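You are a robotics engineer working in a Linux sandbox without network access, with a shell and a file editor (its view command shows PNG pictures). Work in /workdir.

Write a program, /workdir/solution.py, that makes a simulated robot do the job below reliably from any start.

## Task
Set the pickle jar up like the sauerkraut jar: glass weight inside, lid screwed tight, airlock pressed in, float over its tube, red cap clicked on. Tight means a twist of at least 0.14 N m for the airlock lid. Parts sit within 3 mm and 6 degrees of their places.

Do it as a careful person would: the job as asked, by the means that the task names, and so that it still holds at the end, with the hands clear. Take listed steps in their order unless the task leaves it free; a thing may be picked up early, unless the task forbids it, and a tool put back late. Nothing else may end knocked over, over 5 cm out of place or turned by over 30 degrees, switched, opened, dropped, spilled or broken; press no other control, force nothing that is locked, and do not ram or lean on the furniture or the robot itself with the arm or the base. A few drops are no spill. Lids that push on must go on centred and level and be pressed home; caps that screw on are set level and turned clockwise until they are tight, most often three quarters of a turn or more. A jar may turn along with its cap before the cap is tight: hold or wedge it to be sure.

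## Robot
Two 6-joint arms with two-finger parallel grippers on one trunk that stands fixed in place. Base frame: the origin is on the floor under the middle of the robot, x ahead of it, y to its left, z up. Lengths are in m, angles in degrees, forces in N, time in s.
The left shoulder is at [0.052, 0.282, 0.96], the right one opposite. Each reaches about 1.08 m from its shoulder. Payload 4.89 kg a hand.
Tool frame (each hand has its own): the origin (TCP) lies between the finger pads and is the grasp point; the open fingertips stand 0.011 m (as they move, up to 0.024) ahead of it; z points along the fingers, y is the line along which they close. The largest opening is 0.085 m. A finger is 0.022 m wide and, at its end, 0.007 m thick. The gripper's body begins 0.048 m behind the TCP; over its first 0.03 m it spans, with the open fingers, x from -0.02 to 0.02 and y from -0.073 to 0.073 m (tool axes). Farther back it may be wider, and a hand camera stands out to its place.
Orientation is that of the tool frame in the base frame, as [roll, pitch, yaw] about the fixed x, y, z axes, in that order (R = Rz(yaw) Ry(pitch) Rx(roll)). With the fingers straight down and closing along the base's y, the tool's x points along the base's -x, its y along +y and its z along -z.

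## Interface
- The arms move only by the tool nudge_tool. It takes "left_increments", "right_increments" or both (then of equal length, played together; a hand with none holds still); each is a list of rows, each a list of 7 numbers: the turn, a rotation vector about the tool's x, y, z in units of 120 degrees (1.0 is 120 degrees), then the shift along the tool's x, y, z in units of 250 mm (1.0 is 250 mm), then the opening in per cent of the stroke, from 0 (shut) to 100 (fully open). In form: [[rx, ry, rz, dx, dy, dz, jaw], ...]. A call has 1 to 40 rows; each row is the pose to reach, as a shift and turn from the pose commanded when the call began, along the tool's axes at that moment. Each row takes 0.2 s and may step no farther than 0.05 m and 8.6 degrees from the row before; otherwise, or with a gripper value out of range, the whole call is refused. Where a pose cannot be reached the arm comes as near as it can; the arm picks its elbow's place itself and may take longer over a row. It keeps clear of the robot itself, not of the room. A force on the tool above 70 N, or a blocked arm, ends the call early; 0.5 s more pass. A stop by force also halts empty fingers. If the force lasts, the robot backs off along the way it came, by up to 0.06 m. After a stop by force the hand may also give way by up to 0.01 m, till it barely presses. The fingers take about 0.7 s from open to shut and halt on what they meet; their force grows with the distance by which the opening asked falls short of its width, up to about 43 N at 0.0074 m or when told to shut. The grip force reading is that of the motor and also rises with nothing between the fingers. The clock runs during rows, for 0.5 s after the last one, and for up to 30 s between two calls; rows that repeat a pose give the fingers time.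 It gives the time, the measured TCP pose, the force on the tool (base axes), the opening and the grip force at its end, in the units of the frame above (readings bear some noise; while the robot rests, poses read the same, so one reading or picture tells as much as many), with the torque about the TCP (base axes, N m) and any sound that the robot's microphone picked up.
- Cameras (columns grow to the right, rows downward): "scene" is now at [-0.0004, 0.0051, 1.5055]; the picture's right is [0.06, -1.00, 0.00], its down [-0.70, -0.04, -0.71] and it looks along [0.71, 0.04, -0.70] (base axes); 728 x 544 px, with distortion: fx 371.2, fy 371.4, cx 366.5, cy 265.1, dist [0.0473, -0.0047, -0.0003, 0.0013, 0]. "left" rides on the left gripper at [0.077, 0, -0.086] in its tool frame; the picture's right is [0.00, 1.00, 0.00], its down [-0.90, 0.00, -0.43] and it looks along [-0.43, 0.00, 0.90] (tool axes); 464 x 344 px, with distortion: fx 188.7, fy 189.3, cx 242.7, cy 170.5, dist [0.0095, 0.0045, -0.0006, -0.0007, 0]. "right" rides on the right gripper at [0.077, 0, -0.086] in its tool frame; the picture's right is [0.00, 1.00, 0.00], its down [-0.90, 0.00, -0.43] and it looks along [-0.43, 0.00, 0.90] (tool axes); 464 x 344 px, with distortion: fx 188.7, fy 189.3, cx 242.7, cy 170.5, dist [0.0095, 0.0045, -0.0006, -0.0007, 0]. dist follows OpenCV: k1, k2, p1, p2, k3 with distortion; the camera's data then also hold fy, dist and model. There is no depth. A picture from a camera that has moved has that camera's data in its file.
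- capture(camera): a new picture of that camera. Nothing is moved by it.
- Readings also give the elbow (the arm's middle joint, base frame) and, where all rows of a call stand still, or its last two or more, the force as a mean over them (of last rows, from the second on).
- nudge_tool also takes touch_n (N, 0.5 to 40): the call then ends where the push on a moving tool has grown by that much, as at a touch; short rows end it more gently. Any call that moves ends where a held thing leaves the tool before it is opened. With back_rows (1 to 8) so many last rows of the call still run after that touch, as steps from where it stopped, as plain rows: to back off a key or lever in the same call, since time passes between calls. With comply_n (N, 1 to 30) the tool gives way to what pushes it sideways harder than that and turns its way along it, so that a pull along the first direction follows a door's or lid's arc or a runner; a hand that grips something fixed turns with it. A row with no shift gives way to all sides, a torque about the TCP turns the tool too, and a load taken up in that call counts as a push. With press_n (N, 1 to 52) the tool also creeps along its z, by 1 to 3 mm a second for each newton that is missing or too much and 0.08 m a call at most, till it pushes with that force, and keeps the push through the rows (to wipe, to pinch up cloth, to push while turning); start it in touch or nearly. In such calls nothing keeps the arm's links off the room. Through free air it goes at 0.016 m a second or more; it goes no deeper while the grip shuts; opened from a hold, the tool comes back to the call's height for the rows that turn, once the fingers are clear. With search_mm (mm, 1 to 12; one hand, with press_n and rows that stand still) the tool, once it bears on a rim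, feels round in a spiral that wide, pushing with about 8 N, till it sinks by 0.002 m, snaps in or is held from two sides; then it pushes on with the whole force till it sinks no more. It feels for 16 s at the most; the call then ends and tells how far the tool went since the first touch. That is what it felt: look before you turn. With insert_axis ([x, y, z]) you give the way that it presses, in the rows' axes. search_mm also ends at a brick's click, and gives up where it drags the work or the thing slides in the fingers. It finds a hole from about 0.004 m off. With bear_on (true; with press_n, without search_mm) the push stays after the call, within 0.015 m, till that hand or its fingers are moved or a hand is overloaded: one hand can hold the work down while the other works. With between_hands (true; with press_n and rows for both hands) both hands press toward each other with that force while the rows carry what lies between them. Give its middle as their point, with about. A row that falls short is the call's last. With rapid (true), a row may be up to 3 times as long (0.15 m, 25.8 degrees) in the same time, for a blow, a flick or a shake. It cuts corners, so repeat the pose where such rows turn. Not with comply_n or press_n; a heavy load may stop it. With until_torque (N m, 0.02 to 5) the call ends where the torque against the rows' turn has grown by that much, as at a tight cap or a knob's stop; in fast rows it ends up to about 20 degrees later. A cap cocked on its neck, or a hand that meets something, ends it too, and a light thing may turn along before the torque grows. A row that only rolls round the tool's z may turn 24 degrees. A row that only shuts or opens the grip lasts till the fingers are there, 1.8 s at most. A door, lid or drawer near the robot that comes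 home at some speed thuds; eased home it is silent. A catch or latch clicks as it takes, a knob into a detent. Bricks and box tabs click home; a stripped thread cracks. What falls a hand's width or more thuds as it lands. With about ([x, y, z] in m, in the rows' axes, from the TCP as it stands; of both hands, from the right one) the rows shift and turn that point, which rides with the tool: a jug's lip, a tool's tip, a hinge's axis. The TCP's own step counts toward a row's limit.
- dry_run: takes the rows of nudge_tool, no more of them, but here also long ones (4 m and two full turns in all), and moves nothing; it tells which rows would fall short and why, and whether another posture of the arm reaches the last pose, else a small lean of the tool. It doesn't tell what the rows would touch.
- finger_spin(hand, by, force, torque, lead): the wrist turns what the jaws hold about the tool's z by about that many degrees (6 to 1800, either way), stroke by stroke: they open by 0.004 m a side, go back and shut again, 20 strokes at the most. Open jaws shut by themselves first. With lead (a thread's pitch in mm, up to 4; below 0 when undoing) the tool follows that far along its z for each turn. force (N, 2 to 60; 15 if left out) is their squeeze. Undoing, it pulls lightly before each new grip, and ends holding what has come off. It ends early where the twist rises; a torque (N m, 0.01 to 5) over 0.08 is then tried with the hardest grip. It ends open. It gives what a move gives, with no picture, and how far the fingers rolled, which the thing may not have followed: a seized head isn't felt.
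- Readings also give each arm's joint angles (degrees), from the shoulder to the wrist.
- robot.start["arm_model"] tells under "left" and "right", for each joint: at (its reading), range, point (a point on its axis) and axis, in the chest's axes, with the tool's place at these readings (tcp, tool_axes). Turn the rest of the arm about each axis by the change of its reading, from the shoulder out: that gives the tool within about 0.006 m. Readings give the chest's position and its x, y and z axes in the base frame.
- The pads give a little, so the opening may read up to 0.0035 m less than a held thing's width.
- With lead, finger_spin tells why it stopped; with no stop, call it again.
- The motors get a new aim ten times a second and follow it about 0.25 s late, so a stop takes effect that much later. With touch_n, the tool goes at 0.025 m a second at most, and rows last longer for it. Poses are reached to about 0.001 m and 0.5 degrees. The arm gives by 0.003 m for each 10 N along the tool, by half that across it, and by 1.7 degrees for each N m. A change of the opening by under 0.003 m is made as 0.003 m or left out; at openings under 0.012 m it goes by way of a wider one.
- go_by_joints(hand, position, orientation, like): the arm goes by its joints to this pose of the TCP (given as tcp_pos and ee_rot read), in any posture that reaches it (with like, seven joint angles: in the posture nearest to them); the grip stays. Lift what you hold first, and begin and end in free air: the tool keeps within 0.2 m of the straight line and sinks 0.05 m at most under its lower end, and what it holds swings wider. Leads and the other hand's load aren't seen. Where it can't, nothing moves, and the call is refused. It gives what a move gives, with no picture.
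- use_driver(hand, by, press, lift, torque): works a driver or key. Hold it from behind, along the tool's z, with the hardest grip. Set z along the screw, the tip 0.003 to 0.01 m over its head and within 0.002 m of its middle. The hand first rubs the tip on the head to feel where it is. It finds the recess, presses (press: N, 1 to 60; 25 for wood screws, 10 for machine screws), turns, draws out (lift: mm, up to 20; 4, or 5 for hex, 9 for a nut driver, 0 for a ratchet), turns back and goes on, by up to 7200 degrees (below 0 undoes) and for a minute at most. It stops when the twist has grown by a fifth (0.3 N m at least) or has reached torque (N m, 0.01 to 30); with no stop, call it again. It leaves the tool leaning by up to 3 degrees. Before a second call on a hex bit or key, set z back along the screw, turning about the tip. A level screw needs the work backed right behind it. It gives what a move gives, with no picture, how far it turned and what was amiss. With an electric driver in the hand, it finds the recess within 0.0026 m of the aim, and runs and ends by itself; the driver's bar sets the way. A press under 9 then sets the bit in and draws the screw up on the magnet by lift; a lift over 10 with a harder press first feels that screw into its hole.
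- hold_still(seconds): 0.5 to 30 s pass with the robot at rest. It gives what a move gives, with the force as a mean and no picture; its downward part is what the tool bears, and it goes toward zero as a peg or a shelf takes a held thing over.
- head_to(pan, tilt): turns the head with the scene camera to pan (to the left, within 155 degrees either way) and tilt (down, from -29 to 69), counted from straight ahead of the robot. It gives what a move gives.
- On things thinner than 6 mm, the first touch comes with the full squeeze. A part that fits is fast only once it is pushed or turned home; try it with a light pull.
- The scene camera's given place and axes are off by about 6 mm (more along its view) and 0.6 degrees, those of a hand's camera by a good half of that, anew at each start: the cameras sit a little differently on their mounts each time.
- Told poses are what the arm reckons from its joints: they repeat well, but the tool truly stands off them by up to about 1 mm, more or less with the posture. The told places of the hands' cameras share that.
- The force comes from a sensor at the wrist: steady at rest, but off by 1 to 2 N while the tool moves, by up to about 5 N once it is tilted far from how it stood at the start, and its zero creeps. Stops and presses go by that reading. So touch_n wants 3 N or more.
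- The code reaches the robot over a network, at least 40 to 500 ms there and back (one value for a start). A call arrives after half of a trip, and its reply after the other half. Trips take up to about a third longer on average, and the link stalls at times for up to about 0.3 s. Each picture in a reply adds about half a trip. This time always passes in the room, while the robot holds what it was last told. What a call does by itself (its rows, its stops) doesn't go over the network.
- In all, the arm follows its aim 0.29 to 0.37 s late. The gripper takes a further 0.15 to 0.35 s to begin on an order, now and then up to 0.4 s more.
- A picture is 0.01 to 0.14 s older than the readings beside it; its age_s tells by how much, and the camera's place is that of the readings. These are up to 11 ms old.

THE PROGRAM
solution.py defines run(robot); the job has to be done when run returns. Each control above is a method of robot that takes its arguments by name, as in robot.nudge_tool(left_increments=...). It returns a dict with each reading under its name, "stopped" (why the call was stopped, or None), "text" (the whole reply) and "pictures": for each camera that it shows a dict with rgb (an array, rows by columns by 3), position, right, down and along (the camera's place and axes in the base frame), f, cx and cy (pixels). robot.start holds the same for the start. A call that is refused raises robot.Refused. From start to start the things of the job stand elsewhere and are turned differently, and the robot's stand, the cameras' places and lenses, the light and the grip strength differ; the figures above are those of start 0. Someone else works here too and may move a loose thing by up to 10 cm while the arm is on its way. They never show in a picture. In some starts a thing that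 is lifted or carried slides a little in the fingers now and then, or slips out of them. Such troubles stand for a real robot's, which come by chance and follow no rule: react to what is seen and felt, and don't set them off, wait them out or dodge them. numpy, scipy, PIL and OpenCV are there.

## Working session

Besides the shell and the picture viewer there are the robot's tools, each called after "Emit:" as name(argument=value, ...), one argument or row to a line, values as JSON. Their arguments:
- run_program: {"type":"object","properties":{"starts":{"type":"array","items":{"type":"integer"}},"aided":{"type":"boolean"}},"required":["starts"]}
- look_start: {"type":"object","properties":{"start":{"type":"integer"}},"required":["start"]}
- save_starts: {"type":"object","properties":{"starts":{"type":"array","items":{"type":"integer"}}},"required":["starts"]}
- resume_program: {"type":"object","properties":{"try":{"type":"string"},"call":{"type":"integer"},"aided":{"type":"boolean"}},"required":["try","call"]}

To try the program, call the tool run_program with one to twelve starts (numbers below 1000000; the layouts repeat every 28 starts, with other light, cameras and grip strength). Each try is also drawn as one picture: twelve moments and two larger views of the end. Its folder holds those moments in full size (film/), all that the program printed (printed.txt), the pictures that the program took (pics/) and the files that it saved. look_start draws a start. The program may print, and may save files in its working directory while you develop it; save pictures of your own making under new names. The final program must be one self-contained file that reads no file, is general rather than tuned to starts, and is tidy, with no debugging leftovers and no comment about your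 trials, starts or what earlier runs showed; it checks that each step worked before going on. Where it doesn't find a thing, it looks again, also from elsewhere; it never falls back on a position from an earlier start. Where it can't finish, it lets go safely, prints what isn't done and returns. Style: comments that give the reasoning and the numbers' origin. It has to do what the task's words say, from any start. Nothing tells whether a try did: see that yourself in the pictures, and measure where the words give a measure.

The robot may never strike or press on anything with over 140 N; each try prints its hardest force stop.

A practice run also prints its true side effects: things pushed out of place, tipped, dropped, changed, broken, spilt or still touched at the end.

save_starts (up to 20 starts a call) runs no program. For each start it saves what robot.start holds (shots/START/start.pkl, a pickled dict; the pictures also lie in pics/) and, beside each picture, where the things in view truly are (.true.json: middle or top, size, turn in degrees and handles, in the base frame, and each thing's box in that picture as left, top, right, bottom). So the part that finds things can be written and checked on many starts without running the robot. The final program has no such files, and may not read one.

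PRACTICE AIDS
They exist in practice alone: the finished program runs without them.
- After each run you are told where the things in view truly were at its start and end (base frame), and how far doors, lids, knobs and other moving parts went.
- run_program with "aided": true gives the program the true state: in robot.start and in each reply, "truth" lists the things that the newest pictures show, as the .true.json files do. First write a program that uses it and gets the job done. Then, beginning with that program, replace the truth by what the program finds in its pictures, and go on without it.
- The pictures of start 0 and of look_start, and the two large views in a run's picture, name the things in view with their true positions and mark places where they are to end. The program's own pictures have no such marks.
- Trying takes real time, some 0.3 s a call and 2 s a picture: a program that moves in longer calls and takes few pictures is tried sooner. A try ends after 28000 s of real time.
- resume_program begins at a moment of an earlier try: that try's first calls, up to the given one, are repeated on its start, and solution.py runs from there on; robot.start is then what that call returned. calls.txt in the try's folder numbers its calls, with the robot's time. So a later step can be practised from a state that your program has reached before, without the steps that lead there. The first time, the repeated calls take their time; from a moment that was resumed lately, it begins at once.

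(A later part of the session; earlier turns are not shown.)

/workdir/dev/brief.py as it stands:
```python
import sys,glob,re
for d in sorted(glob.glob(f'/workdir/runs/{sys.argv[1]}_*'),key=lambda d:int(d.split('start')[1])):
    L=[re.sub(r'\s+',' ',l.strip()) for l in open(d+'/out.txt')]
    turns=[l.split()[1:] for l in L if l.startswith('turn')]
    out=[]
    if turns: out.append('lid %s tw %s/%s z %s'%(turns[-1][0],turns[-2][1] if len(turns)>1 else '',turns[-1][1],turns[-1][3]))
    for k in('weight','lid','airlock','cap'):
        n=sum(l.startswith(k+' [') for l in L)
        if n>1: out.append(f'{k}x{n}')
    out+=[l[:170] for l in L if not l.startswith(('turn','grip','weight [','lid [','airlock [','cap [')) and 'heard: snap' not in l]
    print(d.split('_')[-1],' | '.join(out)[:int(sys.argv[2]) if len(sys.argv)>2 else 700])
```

Emit:
run_program(
  starts=[1,2,4,9,10,14,17,18,19,20,23,24],
  aided=true,
)

```text
start 1: the program ran to its end; ended at 310 s after 197 calls; force stops 0; side effects: none; picture: runs/021_start1/film.png
truly, at the start (base frame, m): pickle jar middle [0.858, -0.04, 0.803], turned 81.0 degrees; glass weight middle [0.996, 0.107, 0.754], turned 117.0 degrees; airlock float middle [0.672, -0.115, 0.763], turned 108.0 degrees; airlock lid middle [0.776, 0.088, 0.757], turned 7.0 degrees; airlock middle [0.689, -0.205, 0.757], turned -31.0 degrees; airlock cap middle [0.737, -0.103, 0.746], turned -32.0 degrees
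truly, at the end (base frame, m): pickle jar middle [0.857, -0.041, 0.803], turned 53.0 degrees; glass weight middle [0.856, -0.041, 0.848], turned 86.0 degrees; airlock float middle [0.857, -0.04, 0.913], turned 107.0 degrees; airlock lid middle [0.857, -0.041, 0.869], turned -120.0 degrees; airlock middle [0.857, -0.041, 0.911], turned -160.0 degrees; airlock cap middle [0.857, -0.041, 0.951], turned -23.0 degrees
DONE

start 2: the program ran to its end; ended at 378 s after 213 calls; force stops 0; side effects: none; picture: runs/021_start2/film.png
truly, at the start (base frame, m): pickle jar middle [0.887, 0.11, 0.803], turned 103.0 degrees; glass weight middle [1.001, 0.18, 0.754], turned -166.0 degrees; airlock float middle [0.901, 0.202, 0.763], turned 113.0 degrees; airlock lid middle [0.791, 0.231, 0.757], turned -127.0 degrees; airlock middle [0.773, -0.02, 0.757], turned 79.0 degrees; airlock cap middle [0.726, 0.079, 0.746], turned -23.0 degrees
truly, at the end (base frame, m): pickle jar middle [0.889, 0.112, 0.803], turned 85.0 degrees; glass weight middle [0.89, 0.111, 0.848], turned -155.0 degrees; airlock float middle [0.89, 0.111, 0.913], turned 161.0 degrees; airlock lid middle [0.889, 0.112, 0.869], turned 114.0 degrees; airlock middle [0.889, 0.112, 0.911], turned -150.0 degrees; airlock cap middle [0.889, 0.112, 0.951], turned -23.0 degrees
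DONE

start 4: the program ran to its end; ended at 336 s after 192 calls; force stops 0; side effects: none; picture: runs/021_start4/film.png
truly, at the start (base frame, m): pickle jar middle [0.767, 0.078, 0.803], turned -38.0 degrees; glass weight middle [0.996, 0.096, 0.754], turned -162.0 degrees; airlock float middle [0.814, -0.062, 0.763], turned 106.0 degrees; airlock lid middle [0.792, -0.143, 0.757], turned -6.0 degrees; airlock middle [0.867, -0.22, 0.757], turned -3.0 degrees; airlock cap middle [0.973, -0.058, 0.746], turned -9.0 degrees; drying block middle [0.89, -0.15, 0.754], turned -90.0 degrees
truly, at the end (base frame, m): pickle jar middle [0.768, 0.077, 0.803], turned -41.0 degrees; glass weight middle [0.769, 0.077, 0.848], turned -178.0 degrees; airlock float middle [0.767, 0.078, 0.913], turned 113.0 degrees; airlock lid middle [0.768, 0.077, 0.869], turned -76.0 degrees; airlock middle [0.768, 0.077, 0.911], turned -140.0 degrees; airlock cap middle [0.768, 0.077, 0.951], turned 2.0 degrees
DONE

start 9: the program ran to its end; ended at 269 s after 168 calls; force stops 0; side effects: none; picture: runs/021_start9/film.png
truly, at the start (base frame, m): pickle jar middle [0.638, 0.051, 0.803], turned -126.0 degrees; glass weight middle [0.48, -0.024, 0.754], turned 124.0 degrees; airlock float middle [0.73, -0.094, 0.763], turned 144.0 degrees; airlock lid middle [0.657, 0.217, 0.757], turned 69.0 degrees; airlock middle [0.44, 0.074, 0.757], turned -72.0 degrees; airlock cap middle [0.475, 0.099, 0.746], turned 107.0 degrees; sauerkraut jar middle [0.714, -0.191, 0.849], turned -135.0 degrees; drying block middle [0.559, -0.064, 0.754], turned -135.0 degrees
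truly, at the end (base frame, m): pickle jar middle [0.637, 0.049, 0.803], turned -128.0 degrees; glass weight middle [0.637, 0.048, 0.848], turned 131.0 degrees; airlock float middle [0.73, -0.094, 0.763], turned 144.0 degrees; airlock lid middle [0.637, 0.049, 0.869], turned -32.0 degrees; airlock middle [0.637, 0.049, 0.911], turned 11.0 degrees; airlock cap middle [0.475, 0.099, 0.746], turned 107.0 degrees
FAILED

start 10: the program ran to its end; ended at 5 s after 3 calls; force stops 0; side effects: none; picture: runs/021_start10/film.png
truly, at the start (base frame, m): pickle jar middle [0.859, 0.151, 0.803], turned 34.0 degrees; glass weight middle [0.963, 0.288, 0.754], turned 79.0 degrees; airlock float middle [0.76, -0.052, 0.763], turned 112.0 degrees; airlock lid middle [0.81, 0.286, 0.757], turned -35.0 degrees; airlock middle [0.982, 0.189, 0.757], turned 123.0 degrees; airlock cap middle [0.749, 0.015, 0.746], turned 105.0 degrees
truly, at the end (base frame, m): pickle jar middle [0.859, 0.151, 0.803], turned 34.0 degrees; glass weight middle [0.963, 0.288, 0.754], turned 79.0 degrees; airlock float middle [0.76, -0.052, 0.763], turned 112.0 degrees; airlock lid middle [0.81, 0.286, 0.757], turned -35.0 degrees; airlock middle [0.982, 0.189, 0.757], turned 123.0 degrees; airlock cap middle [0.749, 0.015, 0.746], turned 105.0 degrees
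FAILED

start 14: the program ran to its end; ended at 360 s after 228 calls; force stops 0; side effects: none; picture: runs/021_start14/film.png
truly, at the start (base frame, m): pickle jar middle [0.882, 0.063, 0.803], turned -174.0 degrees; glass weight middle [0.643, 0.033, 0.754], turned -48.0 degrees; airlock float middle [0.747, 0.066, 0.763], turned 156.0 degrees; airlock lid middle [0.796, 0.232, 0.757], turned 141.0 degrees; airlock middle [0.837, -0.116, 0.757], turned -164.0 degrees; airlock cap middle [0.881, -0.038, 0.746], turned 46.0 degrees; drying block middle [0.8, -0.061, 0.754], turned -92.0 degrees
truly, at the end (base frame, m): pickle jar middle [0.883, 0.063, 0.803], turned -177.0 degrees; glass weight middle [0.883, 0.064, 0.848], turned -41.0 degrees; airlock float middle [0.884, 0.064, 0.913], turned 151.0 degrees; airlock lid middle [0.883, 0.063, 0.869], turned 15.0 degrees; airlock middle [0.883, 0.063, 0.911], turned -150.0 degrees; airlock cap middle [0.883, 0.063, 0.951], turned 47.0 degrees
DONE

start 17: the program ran to its end; ended at 333 s after 189 calls; force stops 0; side effects: none; picture: runs/021_start17/film.png
truly, at the start (base frame, m): pickle jar middle [0.676, 0.331, 0.803], turned 57.0 degrees; glass weight middle [0.898, 0.18, 0.754], turned 159.0 degrees; airlock float middle [0.916, 0.099, 0.763], turned 151.0 degrees; airlock lid middle [0.653, -0.066, 0.757], turned 19.0 degrees; airlock middle [0.824, 0.012, 0.757], turned 6.0 degrees; airlock cap middle [0.694, 0.103, 0.746], turned 103.0 degrees; drying block middle [0.79, -0.05, 0.754], turned -90.0 degrees; chew tower leaflet middle [0.881, 0.53, 0.873], turned 90.0 degrees
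truly, at the end (base frame, m): pickle jar middle [0.676, 0.332, 0.803], turned 53.0 degrees; airlock float middle [0.928, 0.132, 0.751], turned 131.0 degrees; airlock lid middle [0.676, 0.332, 0.869], turned -41.0 degrees; airlock middle [0.676, 0.332, 0.911], turned -127.0 degrees; airlock cap middle [0.694, 0.103, 0.746], turned 103.0 degrees
FAILED

start 18: the program ran to its end; ended at 303 s after 206 calls; force stops 0; side effects: none; picture: runs/021_start18/film.png
truly, at the start (base frame, m): pickle jar middle [0.896, 0.295, 0.803], turned 23.0 degrees; glass weight middle [0.953, 0.152, 0.754], turned 92.0 degrees; airlock float middle [0.759, 0.098, 0.763], turned 164.0 degrees; airlock lid middle [0.759, 0.196, 0.757], turned 60.0 degrees; airlock middle [0.81, 0.335, 0.757], turned 158.0 degrees; airlock cap middle [0.813, 0.105, 0.746], turned -167.0 degrees
truly, at the end (base frame, m): pickle jar middle [0.955, 0.304, 0.803], turned 8.0 degrees; glass weight middle [0.955, 0.303, 0.848], turned 86.0 degrees; airlock float middle [0.955, 0.305, 0.913], turned 166.0 degrees; airlock lid middle [0.955, 0.304, 0.869], turned -16.0 degrees; airlock middle [0.955, 0.304, 0.911], turned -180.0 degrees; airlock cap middle [0.955, 0.304, 0.951], turned -161.0 degrees
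DONE

start 19: the program ran to its end; ended at 309 s after 207 calls; force stops 0; side effects: none; picture: runs/021_start19/film.png
truly, at the start (base frame, m): pickle jar middle [0.698, 0.123, 0.803], turned -109.0 degrees; glass weight middle [0.777, 0.241, 0.754], turned -161.0 degrees; airlock float middle [0.814, 0.136, 0.763], turned 107.0 degrees; airlock lid middle [0.667, 0.345, 0.757], turned 165.0 degrees; airlock middle [0.794, -0.044, 0.757], turned 9.0 degrees; airlock cap middle [0.683, 0.243, 0.746], turned -34.0 degrees
truly, at the end (base frame, m): pickle jar middle [0.697, 0.121, 0.803], turned -119.0 degrees; glass weight middle [0.697, 0.121, 0.848], turned 169.0 degrees; airlock float middle [0.697, 0.121, 0.913], turned 128.0 degrees; airlock lid middle [0.697, 0.121, 0.869], turned 65.0 degrees; airlock middle [0.697, 0.121, 0.911], turned -160.0 degrees; airlock cap middle [0.697, 0.121, 0.951], turned -4.0 degrees
DONE

start 20: the program ran to its end; ended at 397 s after 218 calls; force stops 0; side effects: none; picture: runs/021_start20/film.png
truly, at the start (base frame, m): pickle jar middle [0.678, -0.062, 0.803], turned -21.0 degrees; glass weight middle [0.904, 0.032, 0.754], turned 50.0 degrees; airlock float middle [0.832, 0.085, 0.763], turned 175.0 degrees; airlock lid middle [0.678, 0.174, 0.757], turned -21.0 degrees; airlock middle [0.798, -0.182, 0.757], turned -79.0 degrees; airlock cap middle [0.609, -0.157, 0.746], turned 94.0 degrees; drying block middle [0.736, -0.187, 0.754], turned -90.0 degrees; chew tower leaflet middle [0.881, 0.43, 0.873], turned 90.0 degrees
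truly, at the end (base frame, m): pickle jar middle [0.678, -0.064, 0.803], turned -44.0 degrees; glass weight middle [0.678, -0.063, 0.848], turned -3.0 degrees; airlock float middle [0.678, -0.065, 0.913], turned 161.0 degrees; airlock lid middle [0.678, -0.064, 0.869], turned -155.0 degrees; airlock middle [0.678, -0.064, 0.911], turned 162.0 degrees; airlock cap middle [0.678, -0.064, 0.951], turned 104.0 degrees
DONE

start 23: the program ran to its end; ended at 419 s after 254 calls; force stops 0; side effects: none; picture: runs/021_start23/film.png
truly, at the start (base frame, m): pickle jar middle [0.887, 0.104, 0.803], turned 120.0 degrees; glass weight middle [0.869, 0.26, 0.754], turned 113.0 degrees; airlock float middle [0.71, -0.002, 0.763], turned -125.0 degrees; airlock lid middle [0.754, 0.215, 0.757], turned 29.0 degrees; airlock middle [0.876, -0.041, 0.757], turned -119.0 degrees; airlock cap middle [0.788, -0.102, 0.746], turned -22.0 degrees
truly, at the end (base frame, m): pickle jar middle [0.879, 0.104, 0.803], turned 81.0 degrees; glass weight middle [0.879, 0.104, 0.848], turned 51.0 degrees; airlock float middle [0.88, 0.105, 0.913], turned -120.0 degrees; airlock lid middle [0.879, 0.104, 0.869], turned -99.0 degrees; airlock middle [0.879, 0.104, 0.911], turned 95.0 degrees; airlock cap middle [0.879, 0.104, 0.951], turned -12.0 degrees
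DONE

start 24: the program ran to its end; ended at 375 s after 212 calls; force stops 0; side effects: none; picture: runs/021_start24/film.png
truly, at the start (base frame, m): pickle jar middle [0.723, -0.058, 0.803], turned -138.0 degrees; glass weight middle [0.841, 0.106, 0.754], turned -111.0 degrees; airlock float middle [0.833, 0.267, 0.763], turned 69.0 degrees; airlock lid middle [0.687, 0.104, 0.757], turned -77.0 degrees; airlock middle [0.884, -0.021, 0.757], turned -2.0 degrees; airlock cap middle [0.844, 0.202, 0.746], turned 42.0 degrees; chew tower leaflet middle [0.931, 0.53, 0.873], turned 90.0 degrees; drying block middle [0.892, -0.083, 0.754], turned -79.0 degrees
truly, at the end (base frame, m): pickle jar middle [0.714, -0.056, 0.803], turned -155.0 degrees; glass weight middle [0.715, -0.056, 0.848], turned -148.0 degrees; airlock float middle [0.714, -0.055, 0.913], turned 21.0 degrees; airlock lid middle [0.714, -0.056, 0.869], turned 174.0 degrees; airlock middle [0.714, -0.056, 0.911], turned 138.0 degrees; airlock cap middle [0.714, -0.056, 0.951], turned 22.0 degrees
DONE
```

```bash
cd /workdir; python3 dev/brief.py 021
```

```text
start1 lid 480.0 tw 0.2025/0.3327 z 0.1108 | press 24.7 True | JAR MOVED [-0.0022 -0.0013] | press 18.3 True | DONE {'weight': [-1, 0, 45, 0], 'lid': [0, 0, 66, 0], 'airlock': [0, 0, 108, 0], 'float': [0, 1, 110, 0], 'cap': [0, 0, 148, 0]}
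start2 lid 470.0 tw 0.2165/0.2391 z 0.1112 | press 33.2 True | press 19.3 False | pressed cap True 28.2 True -0.0005 | DONE {'weight': [1, -1, 45, 0], 'lid': [0, 0, 66, 0], 'airlock': [0, 0, 108, 0], 'float': [1, -1, 110, 0], 'cap': [0, 0, 148, 0]}
start4 lid 450.0 tw 0.1203/0.2501 z 0.1114 | press 17.9 True | press 11.6 True | DONE {'weight': [1, 0, 45, 0], 'lid': [0, 0, 66, 0], 'airlock': [0, 0, 108, 0], 'float': [-1, 1, 110, 0], 'cap': [0, 0, 148, 0]}
start9 lid 450.0 tw 0.0814/0.2591 z 0.1118 | lidx5 | press 40.6 True | TROUBLE put_float there is no clear way for the hand | FAILED IndexError('list index out of range') | Traceback (most recent call last): | File "solution.py", line 1029, in run | step(); break | ~~~~^^ | File "solution.py", line 899, in put_float | hand = self.fetch("float") | File "solution.py", line 730, in fetch | hand = self.take(kind, to_seat) | File "solution.py", line 699, in take | hand.travel(grip.p + LOOK_HEIGHT * UP, grip.R, self.around()[grip.side]) | ~~~~~~~~~~~^^^^^^^^^^^^^^^^^^^^^^^^^^^^^^^^^^^^^^^^^^^^^^^^^^^^^^^^^^^^^ | File "solution.py", line 617, in travel | for corner in route(self.side, (self.p, self.R), (p
start10 TROUBLE put_weight there is no clear way for the hand | FAILED IndexError('list index out of range') | Traceback (most recent call last): | File "solution.py", line 1029, in run | step(); break | ~~~~^^ | File "solution.py", line 808, in put_weight | hand = self.fetch("weight") | File "solution.py", line 730, in fetch | hand = self.take(kind, to_seat) | File "solution.py", line 699, in take | hand.travel(grip.p + LOOK_HEIGHT * UP, grip.R, self.around()[grip.side]) | ~~~~~~~~~~~^^^^^^^^^^^^^^^^^^^^^^^^^^^^^^^^^^^^^^^^^^^^^^^^^^^^^^^^^^^^^ | File "solution.py", line 617, in travel | for corner in route(self.side, (self.p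, self.R), (p, R), max(self.gap, self.opening), things, self.held): | ~~~~
start14 lid 450.0 tw 0.1097/0.2401 z 0.1108 | press 16.5 True | MOVED cap [ 0.005 -0.006 0. ] | MOVED cap [ 0.062 -0.067 0. ] | press 17.2 False | pressed cap True 26.1 True 0.0006 | DONE {'lid': [0, 0, 66, 0], 'airlock': [0, 0, 108, 0], 'float': [1, 1, 110, 0], 'cap': [0, 0, 148, 0]}
start17 lid 450.0 tw 0.0801/0.2204 z 0.1117 | TROUBLE put_weight the fingers did not close on the weight | hand [0.893 0.1812 0.7797] 0.0 None | now {'name': 'glass weight', 'centre': [0.856, 0.107, 0.754], 'size': [0.054, 0.054, 0.028], 'yaw': 154.0, 'tilt': 0, 'foot_top_z': [0.74, 0.768]} | SLID airlock [-0.0015 0.0009 -0.0011] tilt -0 | press 32.1 True | [324] stopped in row 7 (left hand): the held thing left the tool; the commanded pose is now the measured one | TROUBLE put_float the float left the fingers | hand [0.8754 0.1318 0.8657] 0.0 [0.8799 0.1332 0.8051] | now {'name': 'airlock float', 'centre': [0.928, 0.132, 0.751], 'size': [0.023, 0.023, 0.047], 'yaw': 131.0, 'tilt': 89, 'foot_top_z':
start18 lid 470.0 tw 0.1377/0.2851 z 0.1113 | capx2 | JAR MOVED [0.054 0.007] | press 24.9 True | press 16.3 True | DONE {'weight': [0, -1, 45, 0], 'lid': [0, 0, 66, 0], 'airlock': [0, 0, 108, 0], 'float': [0, 1, 110, 0], 'cap': [0, 0, 148, 0]}
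start19 lid 460.0 tw 0.2011/0.272 z 0.1114 | press 19.5 True | press 14.9 False | pressed cap True 27.9 True -0.0002 | DONE {'weight': [0, 0, 45, 0], 'lid': [0, 0, 66, 0], 'airlock': [0, 0, 108, 0], 'float': [0, 0, 110, 0], 'cap': [0, 0, 148, 0]}
start20 lid 480.0 tw 0.12/0.2829 z 0.1098 | MOVED airlock [ 0.0031 0.0001 -0.0002] | press 27.6 True | press 15.5 False | pressed cap True 27.8 True 0.0002 | DONE {'weight': [0, 1, 45, 0], 'lid': [0, 0, 66, 0], 'airlock': [0, 0, 108, 0], 'float': [0, -1, 110, 0], 'cap': [0, 0, 148, 0]}
start23 lid 490.0 tw 0.2189/0.252 z 0.1105 | capx7 | MOVED airlock [-0.057 0.054 0. ] | press 31.1 True | press 18.3 False | pressed cap True 22.4 True 0.0004 | DONE {'weight': [0, 0, 45, 0], 'lid': [0, 0, 66, 0], 'airlock': [0, 0, 108, 0], 'float': [1, 1, 110, 0], 'cap': [0, 0, 148, 0]}
start24 lid 460.0 tw 0.0802/0.2512 z 0.1114 | MOVED airlock [-0.0025 -0.0019 0.0003] | JAR MOVED [-0.0024 0.0006] | press 32.1 True | press 19.8 True | DONE {'lid': [0, 0, 66, 0], 'airlock': [0, 0, 108, 0], 'float': [0, 1, 110, 0], 'cap': [0, 0, 148, 0]}
```

```bash
cd /workdir && ls -la . src dev && wc -l src/*.py dev/*.py && cat src/10_geometry.py src/20_arm.py
```

```text
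.:
total 112
drwxr-xr-x 10 agent agent  4096 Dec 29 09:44 .
drwxr-xr-x 22 root  root   4096 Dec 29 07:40 ..
drwxr-xr-x  2 agent agent  4096 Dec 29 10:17 __pycache__
drwxr-xr-x  2 agent agent  4096 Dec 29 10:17 dev
-rw-r--r--  1 agent agent   176 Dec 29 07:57 e0r.npy
-rw-r--r--  1 agent agent  1019 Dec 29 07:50 kin0.py
-rw-r--r--  1 agent agent   871 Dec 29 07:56 m1.py
-rw-r--r--  1 agent agent   738 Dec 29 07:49 mont.py
drwxr-xr-x  2 agent agent  4096 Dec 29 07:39 pics
drwxr-xr-x 61 agent agent  4096 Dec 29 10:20 runs
drwxr-xr-x 30 agent agent  4096 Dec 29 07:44 shots
-rw-r--r--  1 agent agent 52630 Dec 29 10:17 solution.py
drwxr-xr-x  2 agent agent  4096 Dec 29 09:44 src
drwxr-xr-x  3 agent agent  4096 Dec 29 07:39 start0
-rw-r--r--  1 agent agent   512 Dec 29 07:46 summ.py
drwxr-xr-x  2 agent agent  4096 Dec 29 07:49 v

dev:
total 96
drwxr-xr-x  2 agent agent 4096 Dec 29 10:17 .
drwxr-xr-x 10 agent agent 4096 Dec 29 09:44 ..
-rw-r--r--  1 agent agent 5811 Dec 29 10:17 aided.py
-rw-r--r--  1 agent agent 4287 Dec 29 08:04 base.py
-rw-r--r--  1 agent agent  739 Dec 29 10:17 brief.py
-rw-r--r--  1 agent agent 1376 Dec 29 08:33 data.py
-rw-r--r--  1 agent agent 1462 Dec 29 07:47 e1.py
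-rw-r--r--  1 agent agent 1626 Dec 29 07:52 e2.py
-rw-r--r--  1 agent agent 1477 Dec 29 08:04 e3.py
-rw-r--r--  1 agent agent 1498 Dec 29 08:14 e4.py
-rw-r--r--  1 agent agent  970 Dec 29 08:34 e5.py
-rw-r--r--  1 agent agent 1300 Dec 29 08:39 e6.py
-rw-r--r--  1 agent agent 1022 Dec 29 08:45 e7.py
-rw-r--r--  1 agent agent 2317 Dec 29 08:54 e8.py
-rw-r--r--  1 agent agent 2126 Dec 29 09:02 e9.py
-rw-r--r--  1 agent agent 2893 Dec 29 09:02 exp.py
-rw-r--r--  1 agent agent 4067 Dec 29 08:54 fixed.py
-rw-r--r--  1 agent agent 1987 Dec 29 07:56 meas.py
-rw-r--r--  1 agent agent  701 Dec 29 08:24 survey.py
-rw-r--r--  1 agent agent 1650 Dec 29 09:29 t_plan.py
-rw-r--r--  1 agent agent 1569 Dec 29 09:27 t_relay.py
-rw-r--r--  1 agent agent 2172 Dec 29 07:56 tools.py

src:
total 60
drwxr-xr-x  2 agent agent  4096 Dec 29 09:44 .
drwxr-xr-x 10 agent agent  4096 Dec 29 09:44 ..
-rw-r--r--  1 agent agent  6547 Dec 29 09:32 10_geometry.py
-rw-r--r--  1 agent agent  5667 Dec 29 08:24 20_arm.py
-rw-r--r--  1 agent agent 13298 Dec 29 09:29 30_plan.py
-rw-r--r--  1 agent agent  5391 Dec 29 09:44 40_hand.py
-rw-r--r--  1 agent agent 11849 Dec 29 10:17 70_job.py
  168 src/10_geometry.py
  106 src/20_arm.py
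  257 src/30_plan.py
  121 src/40_hand.py
  264 src/70_job.py
  100 dev/aided.py
   79 dev/base.py
   11 dev/brief.py
   30 dev/data.py
   30 dev/e1.py
   30 dev/e2.py
   27 dev/e3.py
   26 dev/e4.py
   17 dev/e5.py
   18 dev/e6.py
   15 dev/e7.py
   42 dev/e8.py
   38 dev/e9.py
   51 dev/exp.py
   32 dev/fixed.py
   39 dev/meas.py
   16 dev/survey.py
   25 dev/t_plan.py
   26 dev/t_relay.py
   39 dev/tools.py
 1607 total
"""Sets the pickle jar up like the sauerkraut jar: weight, lid, airlock, float, cap.

Every part is a solid of revolution of known size. The hand cameras find the parts by
colour and place them by fitting their outlines; a small planner picks hand, grip and way
from a model of the arms and of all that stands on the table. Lengths are in m, angles in
degrees, forces in N; places are in the robot's base frame unless a comment says otherwise.
"""
import heapq
import math
import re

import cv2
import numpy as np
from scipy.spatial.transform import Rotation

UP = np.array([0.0, 0.0, 1.0])
TABLE = 0.74  # height of the table top


class Trouble(Exception):
    """A step did not work; it may be tried again after a new look."""


# ---------------------------------------------------------------- geometry

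def norm(v):
    return np.linalg.norm(v, axis=-1)


def unit(v):
    return v / np.maximum(norm(v), 1e-12)[..., None]


def dot(a, b):
    return np.sum(a * b, axis=-1)


def turned(R, v):
    """R v, for stacks of rotations and vectors."""
    return np.sum(R * np.asarray(v)[..., None, :], axis=-1)


def spin(vector):
    """The rotation about a vector by its length in degrees."""
    return Rotation.from_rotvec(vector, degrees=True).as_matrix()


def angle_between(a, b):
    return math.degrees(math.acos(np.clip(dot(a, b), -1, 1)))


def attitude(yaw, tilt):
    """Tool axes whose fingers close level and lean from straight down towards the heading yaw.

    With a positive tilt the hand's camera hangs below the gripper, with a negative one above.
    """
    yaw, tilt = np.broadcast_arrays(np.radians(yaw), np.radians(tilt))
    y = np.stack([-np.sin(yaw), np.cos(yaw), 0 * yaw], -1)
    z = np.stack([np.sin(tilt) * np.cos(yaw), np.sin(tilt) * np.sin(yaw), -np.cos(tilt)], -1)
    return np.stack([np.cross(y, z), y, z], -1)


def frame(axis, x=(1.0, 0.0, 0.0)):
    """Axes whose z is the given axis and whose x lies as near to the given x as it can."""
    y = unit(np.cross(axis, x))
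    return np.stack([np.cross(y, axis), y, axis], -1)


# ---------------------------------------------------------------- the things

# Outer shapes as stacked cylinders (radius, from, to) along each thing's axis, measured in
# close pictures of the parts. The lid's wings count as a cylinder as wide as they reach.
SHAPES = {
    "jar": [(0.041, 0.0, 0.110), (0.034, 0.110, 0.126)],
    "weight": [(0.027, 0.0, 0.010), (0.009, 0.010, 0.028)],
    "lid": [(0.037, 0.0, 0.018), (0.029, 0.018, 0.033)],
    "airlock": [(0.0175, 0.017, 0.086), (0.005, 0.0, 0.017)],
    "float": [(0.0115, 0.0, 0.047)],
    "cap": [(0.0205, 0.0, 0.012)],
    "sauerkraut": [(0.041, 0.0, 0.146), (0.0205, 0.146, 0.217)],
    "idle hand": [(0.11, -0.02, 0.40)],  # round the other gripper, its camera and its wrist
}
JAR_MOUTH = 0.030  # inner radius of the jar's neck
STEM = 0.009  # width of the airlock's stem
BLOCK = np.array([0.070, 0.070, 0.028])  # the drying block
# The leaflet's stand: half depth and half width of its base plate, and the top edge (x, z) of
# the board that leans over the plate from its +x side.
STAND_DEPTH, STAND_WIDTH, STAND_TOP = 0.0965, 0.21, (-0.06, 0.265)

# Height of each part's lower end over the table once it is in its place, as on the
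# sauerkraut jar; the weight lies on the pickles.
SEATS = {"weight": 0.094, "lid": 0.112, "airlock": 0.129, "float": 0.149, "cap": 0.205}


class Thing:
    """A thing with the middle of its lower end at origin; the z of its axes is its own up."""

    def __init__(self, kind, origin, axes=np.eye(3)):
        self.kind, self.origin, self.axes = kind, np.array(origin, float), np.array(axes, float)

    @property
    def axis(self):
        return self.axes[:, 2]

    @property
    def lying(self):
        return abs(self.axis[2]) < 0.5

    @property
    def heading(self):
        """Where its top points while it lies on its side."""
        return math.degrees(math.atan2(self.axis[1], self.axis[0]))

    @property
    def length(self):
        return max(top for _, _, top in SHAPES[self.kind]) if self.kind in SHAPES else 0.0

    @property
    def middle(self):
        return self.origin + self.axis * self.length / 2

    def moved(self, spot, turn=0.0):
        """The thing turned about the vertical and with its middle over another spot (x, y)."""
        R = spin(turn * UP)
        return Thing(self.kind, [*spot[:2], self.middle[2]] + R @ (self.origin - self.middle), R @ self.axes)

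    def carried(self, p, R):
        """The thing in the base frame, if it is given in the frame of a tool at p, R."""
        return Thing(self.kind, p + R @ self.origin, R @ self.axes)

    def seen_from(self, p, R):
        """The thing in the frame of a tool at p, R."""
        return Thing(self.kind, R.T @ (self.origin - p), R.T @ self.axes)

    def distance(self, points):
        """How far points are outside the thing; never more than they truly are."""
        x, y, z = np.moveaxis((points - self.origin) @ self.axes, -1, 0)
        if self.kind == "block":
            return outside(abs(x) - BLOCK[0] / 2, abs(y) - BLOCK[1] / 2, z - BLOCK[2])
        if self.kind == "stand":
            top_x, top_z = STAND_TOP
            slopes = []
            for side in (-1, 1):
                run = STAND_DEPTH - side * top_x
                slopes.append(((side * x - STAND_DEPTH) * top_z + z * run) / math.hypot(top_z, run))
            return outside(np.maximum(np.maximum(*slopes), z - top_z), abs(y) - STAND_WIDTH)
        r = np.hypot(x, y)
        solid = np.min([outside(r - radius, np.maximum(low - z, z - high))
                        for radius, low, high in SHAPES[self.kind]], axis=0)
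        if self.kind == "jar":  # open down to the pickles
            return np.maximum(solid, np.minimum(JAR_MOUTH - r, z - SEATS["weight"]))
        return solid

    def spheres(self):
        """Points on the thing's rims, as spheres (x, y, z, radius) without size."""
        t = np.radians(np.arange(0, 360, 30))
        rims = [np.stack([radius * np.cos(t), radius * np.sin(t), z + 0 * t], -1)
                for radius, low, high in SHAPES[self.kind] for z in (low, high)]
        points = self.origin + np.concatenate(rims) @ self.axes.T
        return np.concatenate([points, np.zeros((len(points), 1))], -1)


def outside(*excesses):
    """Signed distance to a box-like body, from how far a point exceeds each pair of its faces."""
    return (np.sqrt(sum(np.maximum(e, 0) ** 2 for e in excesses))
            + np.minimum(np.max(excesses, axis=0), 0))


# ---------------------------------------------------------------- the arms' model

# From robot.start["arm_model"], for the right arm; the left one is its mirror image.
ARM_BASE = np.array([0.06, -0.42, 0.96])
UPPER_ARM, FOREARM, WRIST_LINK, TOOL_LENGTH = 0.425, 0.392, 0.100, 0.242
SHOULDER_OFFSET, FOREARM_OFFSET, WRIST_OFFSET = 0.138, 0.007, 0.134  # beside the arm's plane
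# Joint ranges to plan in: a few degrees inside the true ones, and clear of the stretched elbow
# and the stretched wrist, where small moves of the tool take large moves of the joints.
JOINT_LOW = np.array([-40.0, -60.0, 12.0, -20.0, 20.0, -171.0])
JOINT_HIGH = np.array([80.0, 108.0, 150.0, 230.0, 160.0, 171.0])
MIRROR = {"right": np.ones(3), "left": np.array([1.0, -1.0, 1.0])}
FULLY_OPEN = 0.085
PAD = 0.011  # half the width of a finger pad


def joints_for(side, p, R):
    """Joint angles (elbow up, as at the start) for tool poses; NaN where there are none."""
    m = MIRROR[side]
    x, z = R[..., 0] * m, R[..., 2] * m
    wrist = p * m - TOOL_LENGTH * z - ARM_BASE
    with np.errstate(invalid="ignore"):
        pan = np.arctan2(wrist[..., 1], wrist[..., 0]) - np.arcsin(WRIST_OFFSET / norm(wrist[..., :2]))
        ahead = np.stack([np.cos(pan), np.sin(pan), 0 * pan], -1)
        pitch = np.arctan2(-dot(z, ahead), -z[..., 2])
        link = np.cos(pitch)[..., None] * ahead - np.sin(pitch)[..., None] * UP
        reach = wrist - WRIST_LINK * link
        out, rise = dot(reach, ahead), reach[..., 2]
        elbow = np.arccos((out**2 + rise**2 - UPPER_ARM**2 - FOREARM**2) / (2 * UPPER_ARM * FOREARM))
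        lift = np.arctan2(out, rise) - np.arctan2(FOREARM * np.sin(elbow), UPPER_ARM + FOREARM * np.cos(elbow))
        swing = np.arccos(dot(z, np.cross(UP, ahead)))
        roll = np.arctan2(dot(np.cross(x, link), z), -dot(link, x))
    return np.degrees(np.stack(np.broadcast_arrays(pan, lift, elbow, lift + elbow - pitch, swing, roll), -1))


def in_range(q):
    return np.all((q >= JOINT_LOW) & (q <= JOINT_HIGH), axis=-1)


def arm_pose(side, q):
    """Tool place, tool axes and the corners of the arm's links for joint angles."""
    pan, lift, elbow, bend, swing, roll = np.moveaxis(np.radians(q)[..., None], -2, 0)
    ahead = np.concatenate([np.cos(pan), np.sin(pan), 0 * pan], -1)
    beside = np.cross(UP, ahead)
    pitch = lift + elbow - bend
    link = np.cos(pitch) * ahead - np.sin(pitch) * UP
    z = np.cos(swing) * beside + np.sin(swing) * np.cross(beside, link)
    x = -np.cos(roll) * link - np.sin(roll) * np.cross(z, link)
    upper = UPPER_ARM * (np.sin(lift) * ahead + np.cos(lift) * UP)
    lower = upper + FOREARM * (np.sin(lift + elbow) * ahead + np.cos(lift + elbow) * UP)
    wrist = lower + WRIST_OFFSET * beside
    corners = [SHOULDER_OFFSET * beside, upper + SHOULDER_OFFSET * beside, upper + FOREARM_OFFSET * beside,
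               lower + FOREARM_OFFSET * beside, wrist, wrist + WRIST_LINK * link]
    m = MIRROR[side]
    corners = (np.stack(corners, -2) + ARM_BASE) * m
    x, z = x * m, z * m
    return corners[..., -1, :] + TOOL_LENGTH * z, np.stack([x, np.cross(z, x), z], -1), corners


def arm_spheres(side, q):
    """Spheres (x, y, z, radius) round the links; the joint housings reach past the corners."""
    corners = arm_pose(side, q)[2]
    spheres = []
    for link, radius, shares in ((0, 0.062, np.linspace(0.2, 1, 7)), (1, 0.066, (-0.1, 0.5, 1.0)),
                                 (2, 0.046, np.linspace(0.1, 0.9, 8)), (3, 0.046, (-0.12, 0.15, 0.5)),
                                 (4, 0.046, (-0.2, 0.15, 0.5))):
        a, b = corners[..., link, None, :], corners[..., link + 1, None, :]
        centres = a + np.array(shares)[:, None] * (b - a)
        spheres.append(np.concatenate([centres, np.full(centres.shape[:-1] + (1,), radius)], -1))
    return np.concatenate(spheres, -2)


def fingertip(gap):
    """How far the fingertips stand ahead of the TCP: they swing on links 57.5 mm long."""
    return math.sqrt(0.0575**2 - (gap / 2 - 0.0055) ** 2) - 0.033


def pad_spheres(gap):
    """Points on the two finger pads in the tool frame, as spheres without size."""
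    return np.array([(x, side * (gap / 2 + y), fingertip(gap) - z, 0.0) for side in (-1, 1)
                     for x in np.linspace(-PAD, PAD, 5) for y in (0.0, 0.008) for z in (0.0, 0.012, 0.028)])


def hand_spheres(gap):
    """Spheres round the rest of the hand in the tool frame: knuckles, body, plug and camera."""
    half, tip = gap / 2, fingertip(gap)
    knuckle = [(0.007, half + 0.012, tip - 0.040, 0.008), (0.007, half + 0.024, tip - 0.051, 0.009),
               (0.006, half / 2 + 0.041, tip - 0.072, 0.010), (0.006, 0.060, -0.080, 0.012),
               (0.013, half / 2 + 0.011, tip / 2 - 0.062, 0.007)]
    spheres = [(i * x, j * y, z, r) for x, y, z, r in knuckle for i in (-1, 1) for j in (-1, 1)]
    spheres += [(0, 0, z, 0.044) for z in (-0.100, -0.130, -0.160, -0.190, -0.225, -0.260)]
    return np.array(spheres + [(0.083, 0, -0.098, 0.022), (0.056, 0, -0.113, 0.014), (-0.044, 0, -0.102, 0.022)])


def placed(spheres, p, R):
    """Spheres of the tool frame in the base frame, for each tool pose."""
    centres = p[..., None, :] + spheres[:, :3] @ np.swapaxes(R, -1, -2)
    return np.concatenate([centres, np.broadcast_to(spheres[:, 3:], centres.shape[:-1] + (1,))], -1)


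def room_for(spheres, things, floor=TABLE):
    """The least distance from each set of spheres to the things and to the table top."""
    centres, radii = spheres[..., :3], spheres[..., 3]
    gaps = [centres[..., 2] - floor] + [thing.distance(centres) for thing in things]
    return np.min(np.min(gaps, axis=0) - radii, axis=-1)
```

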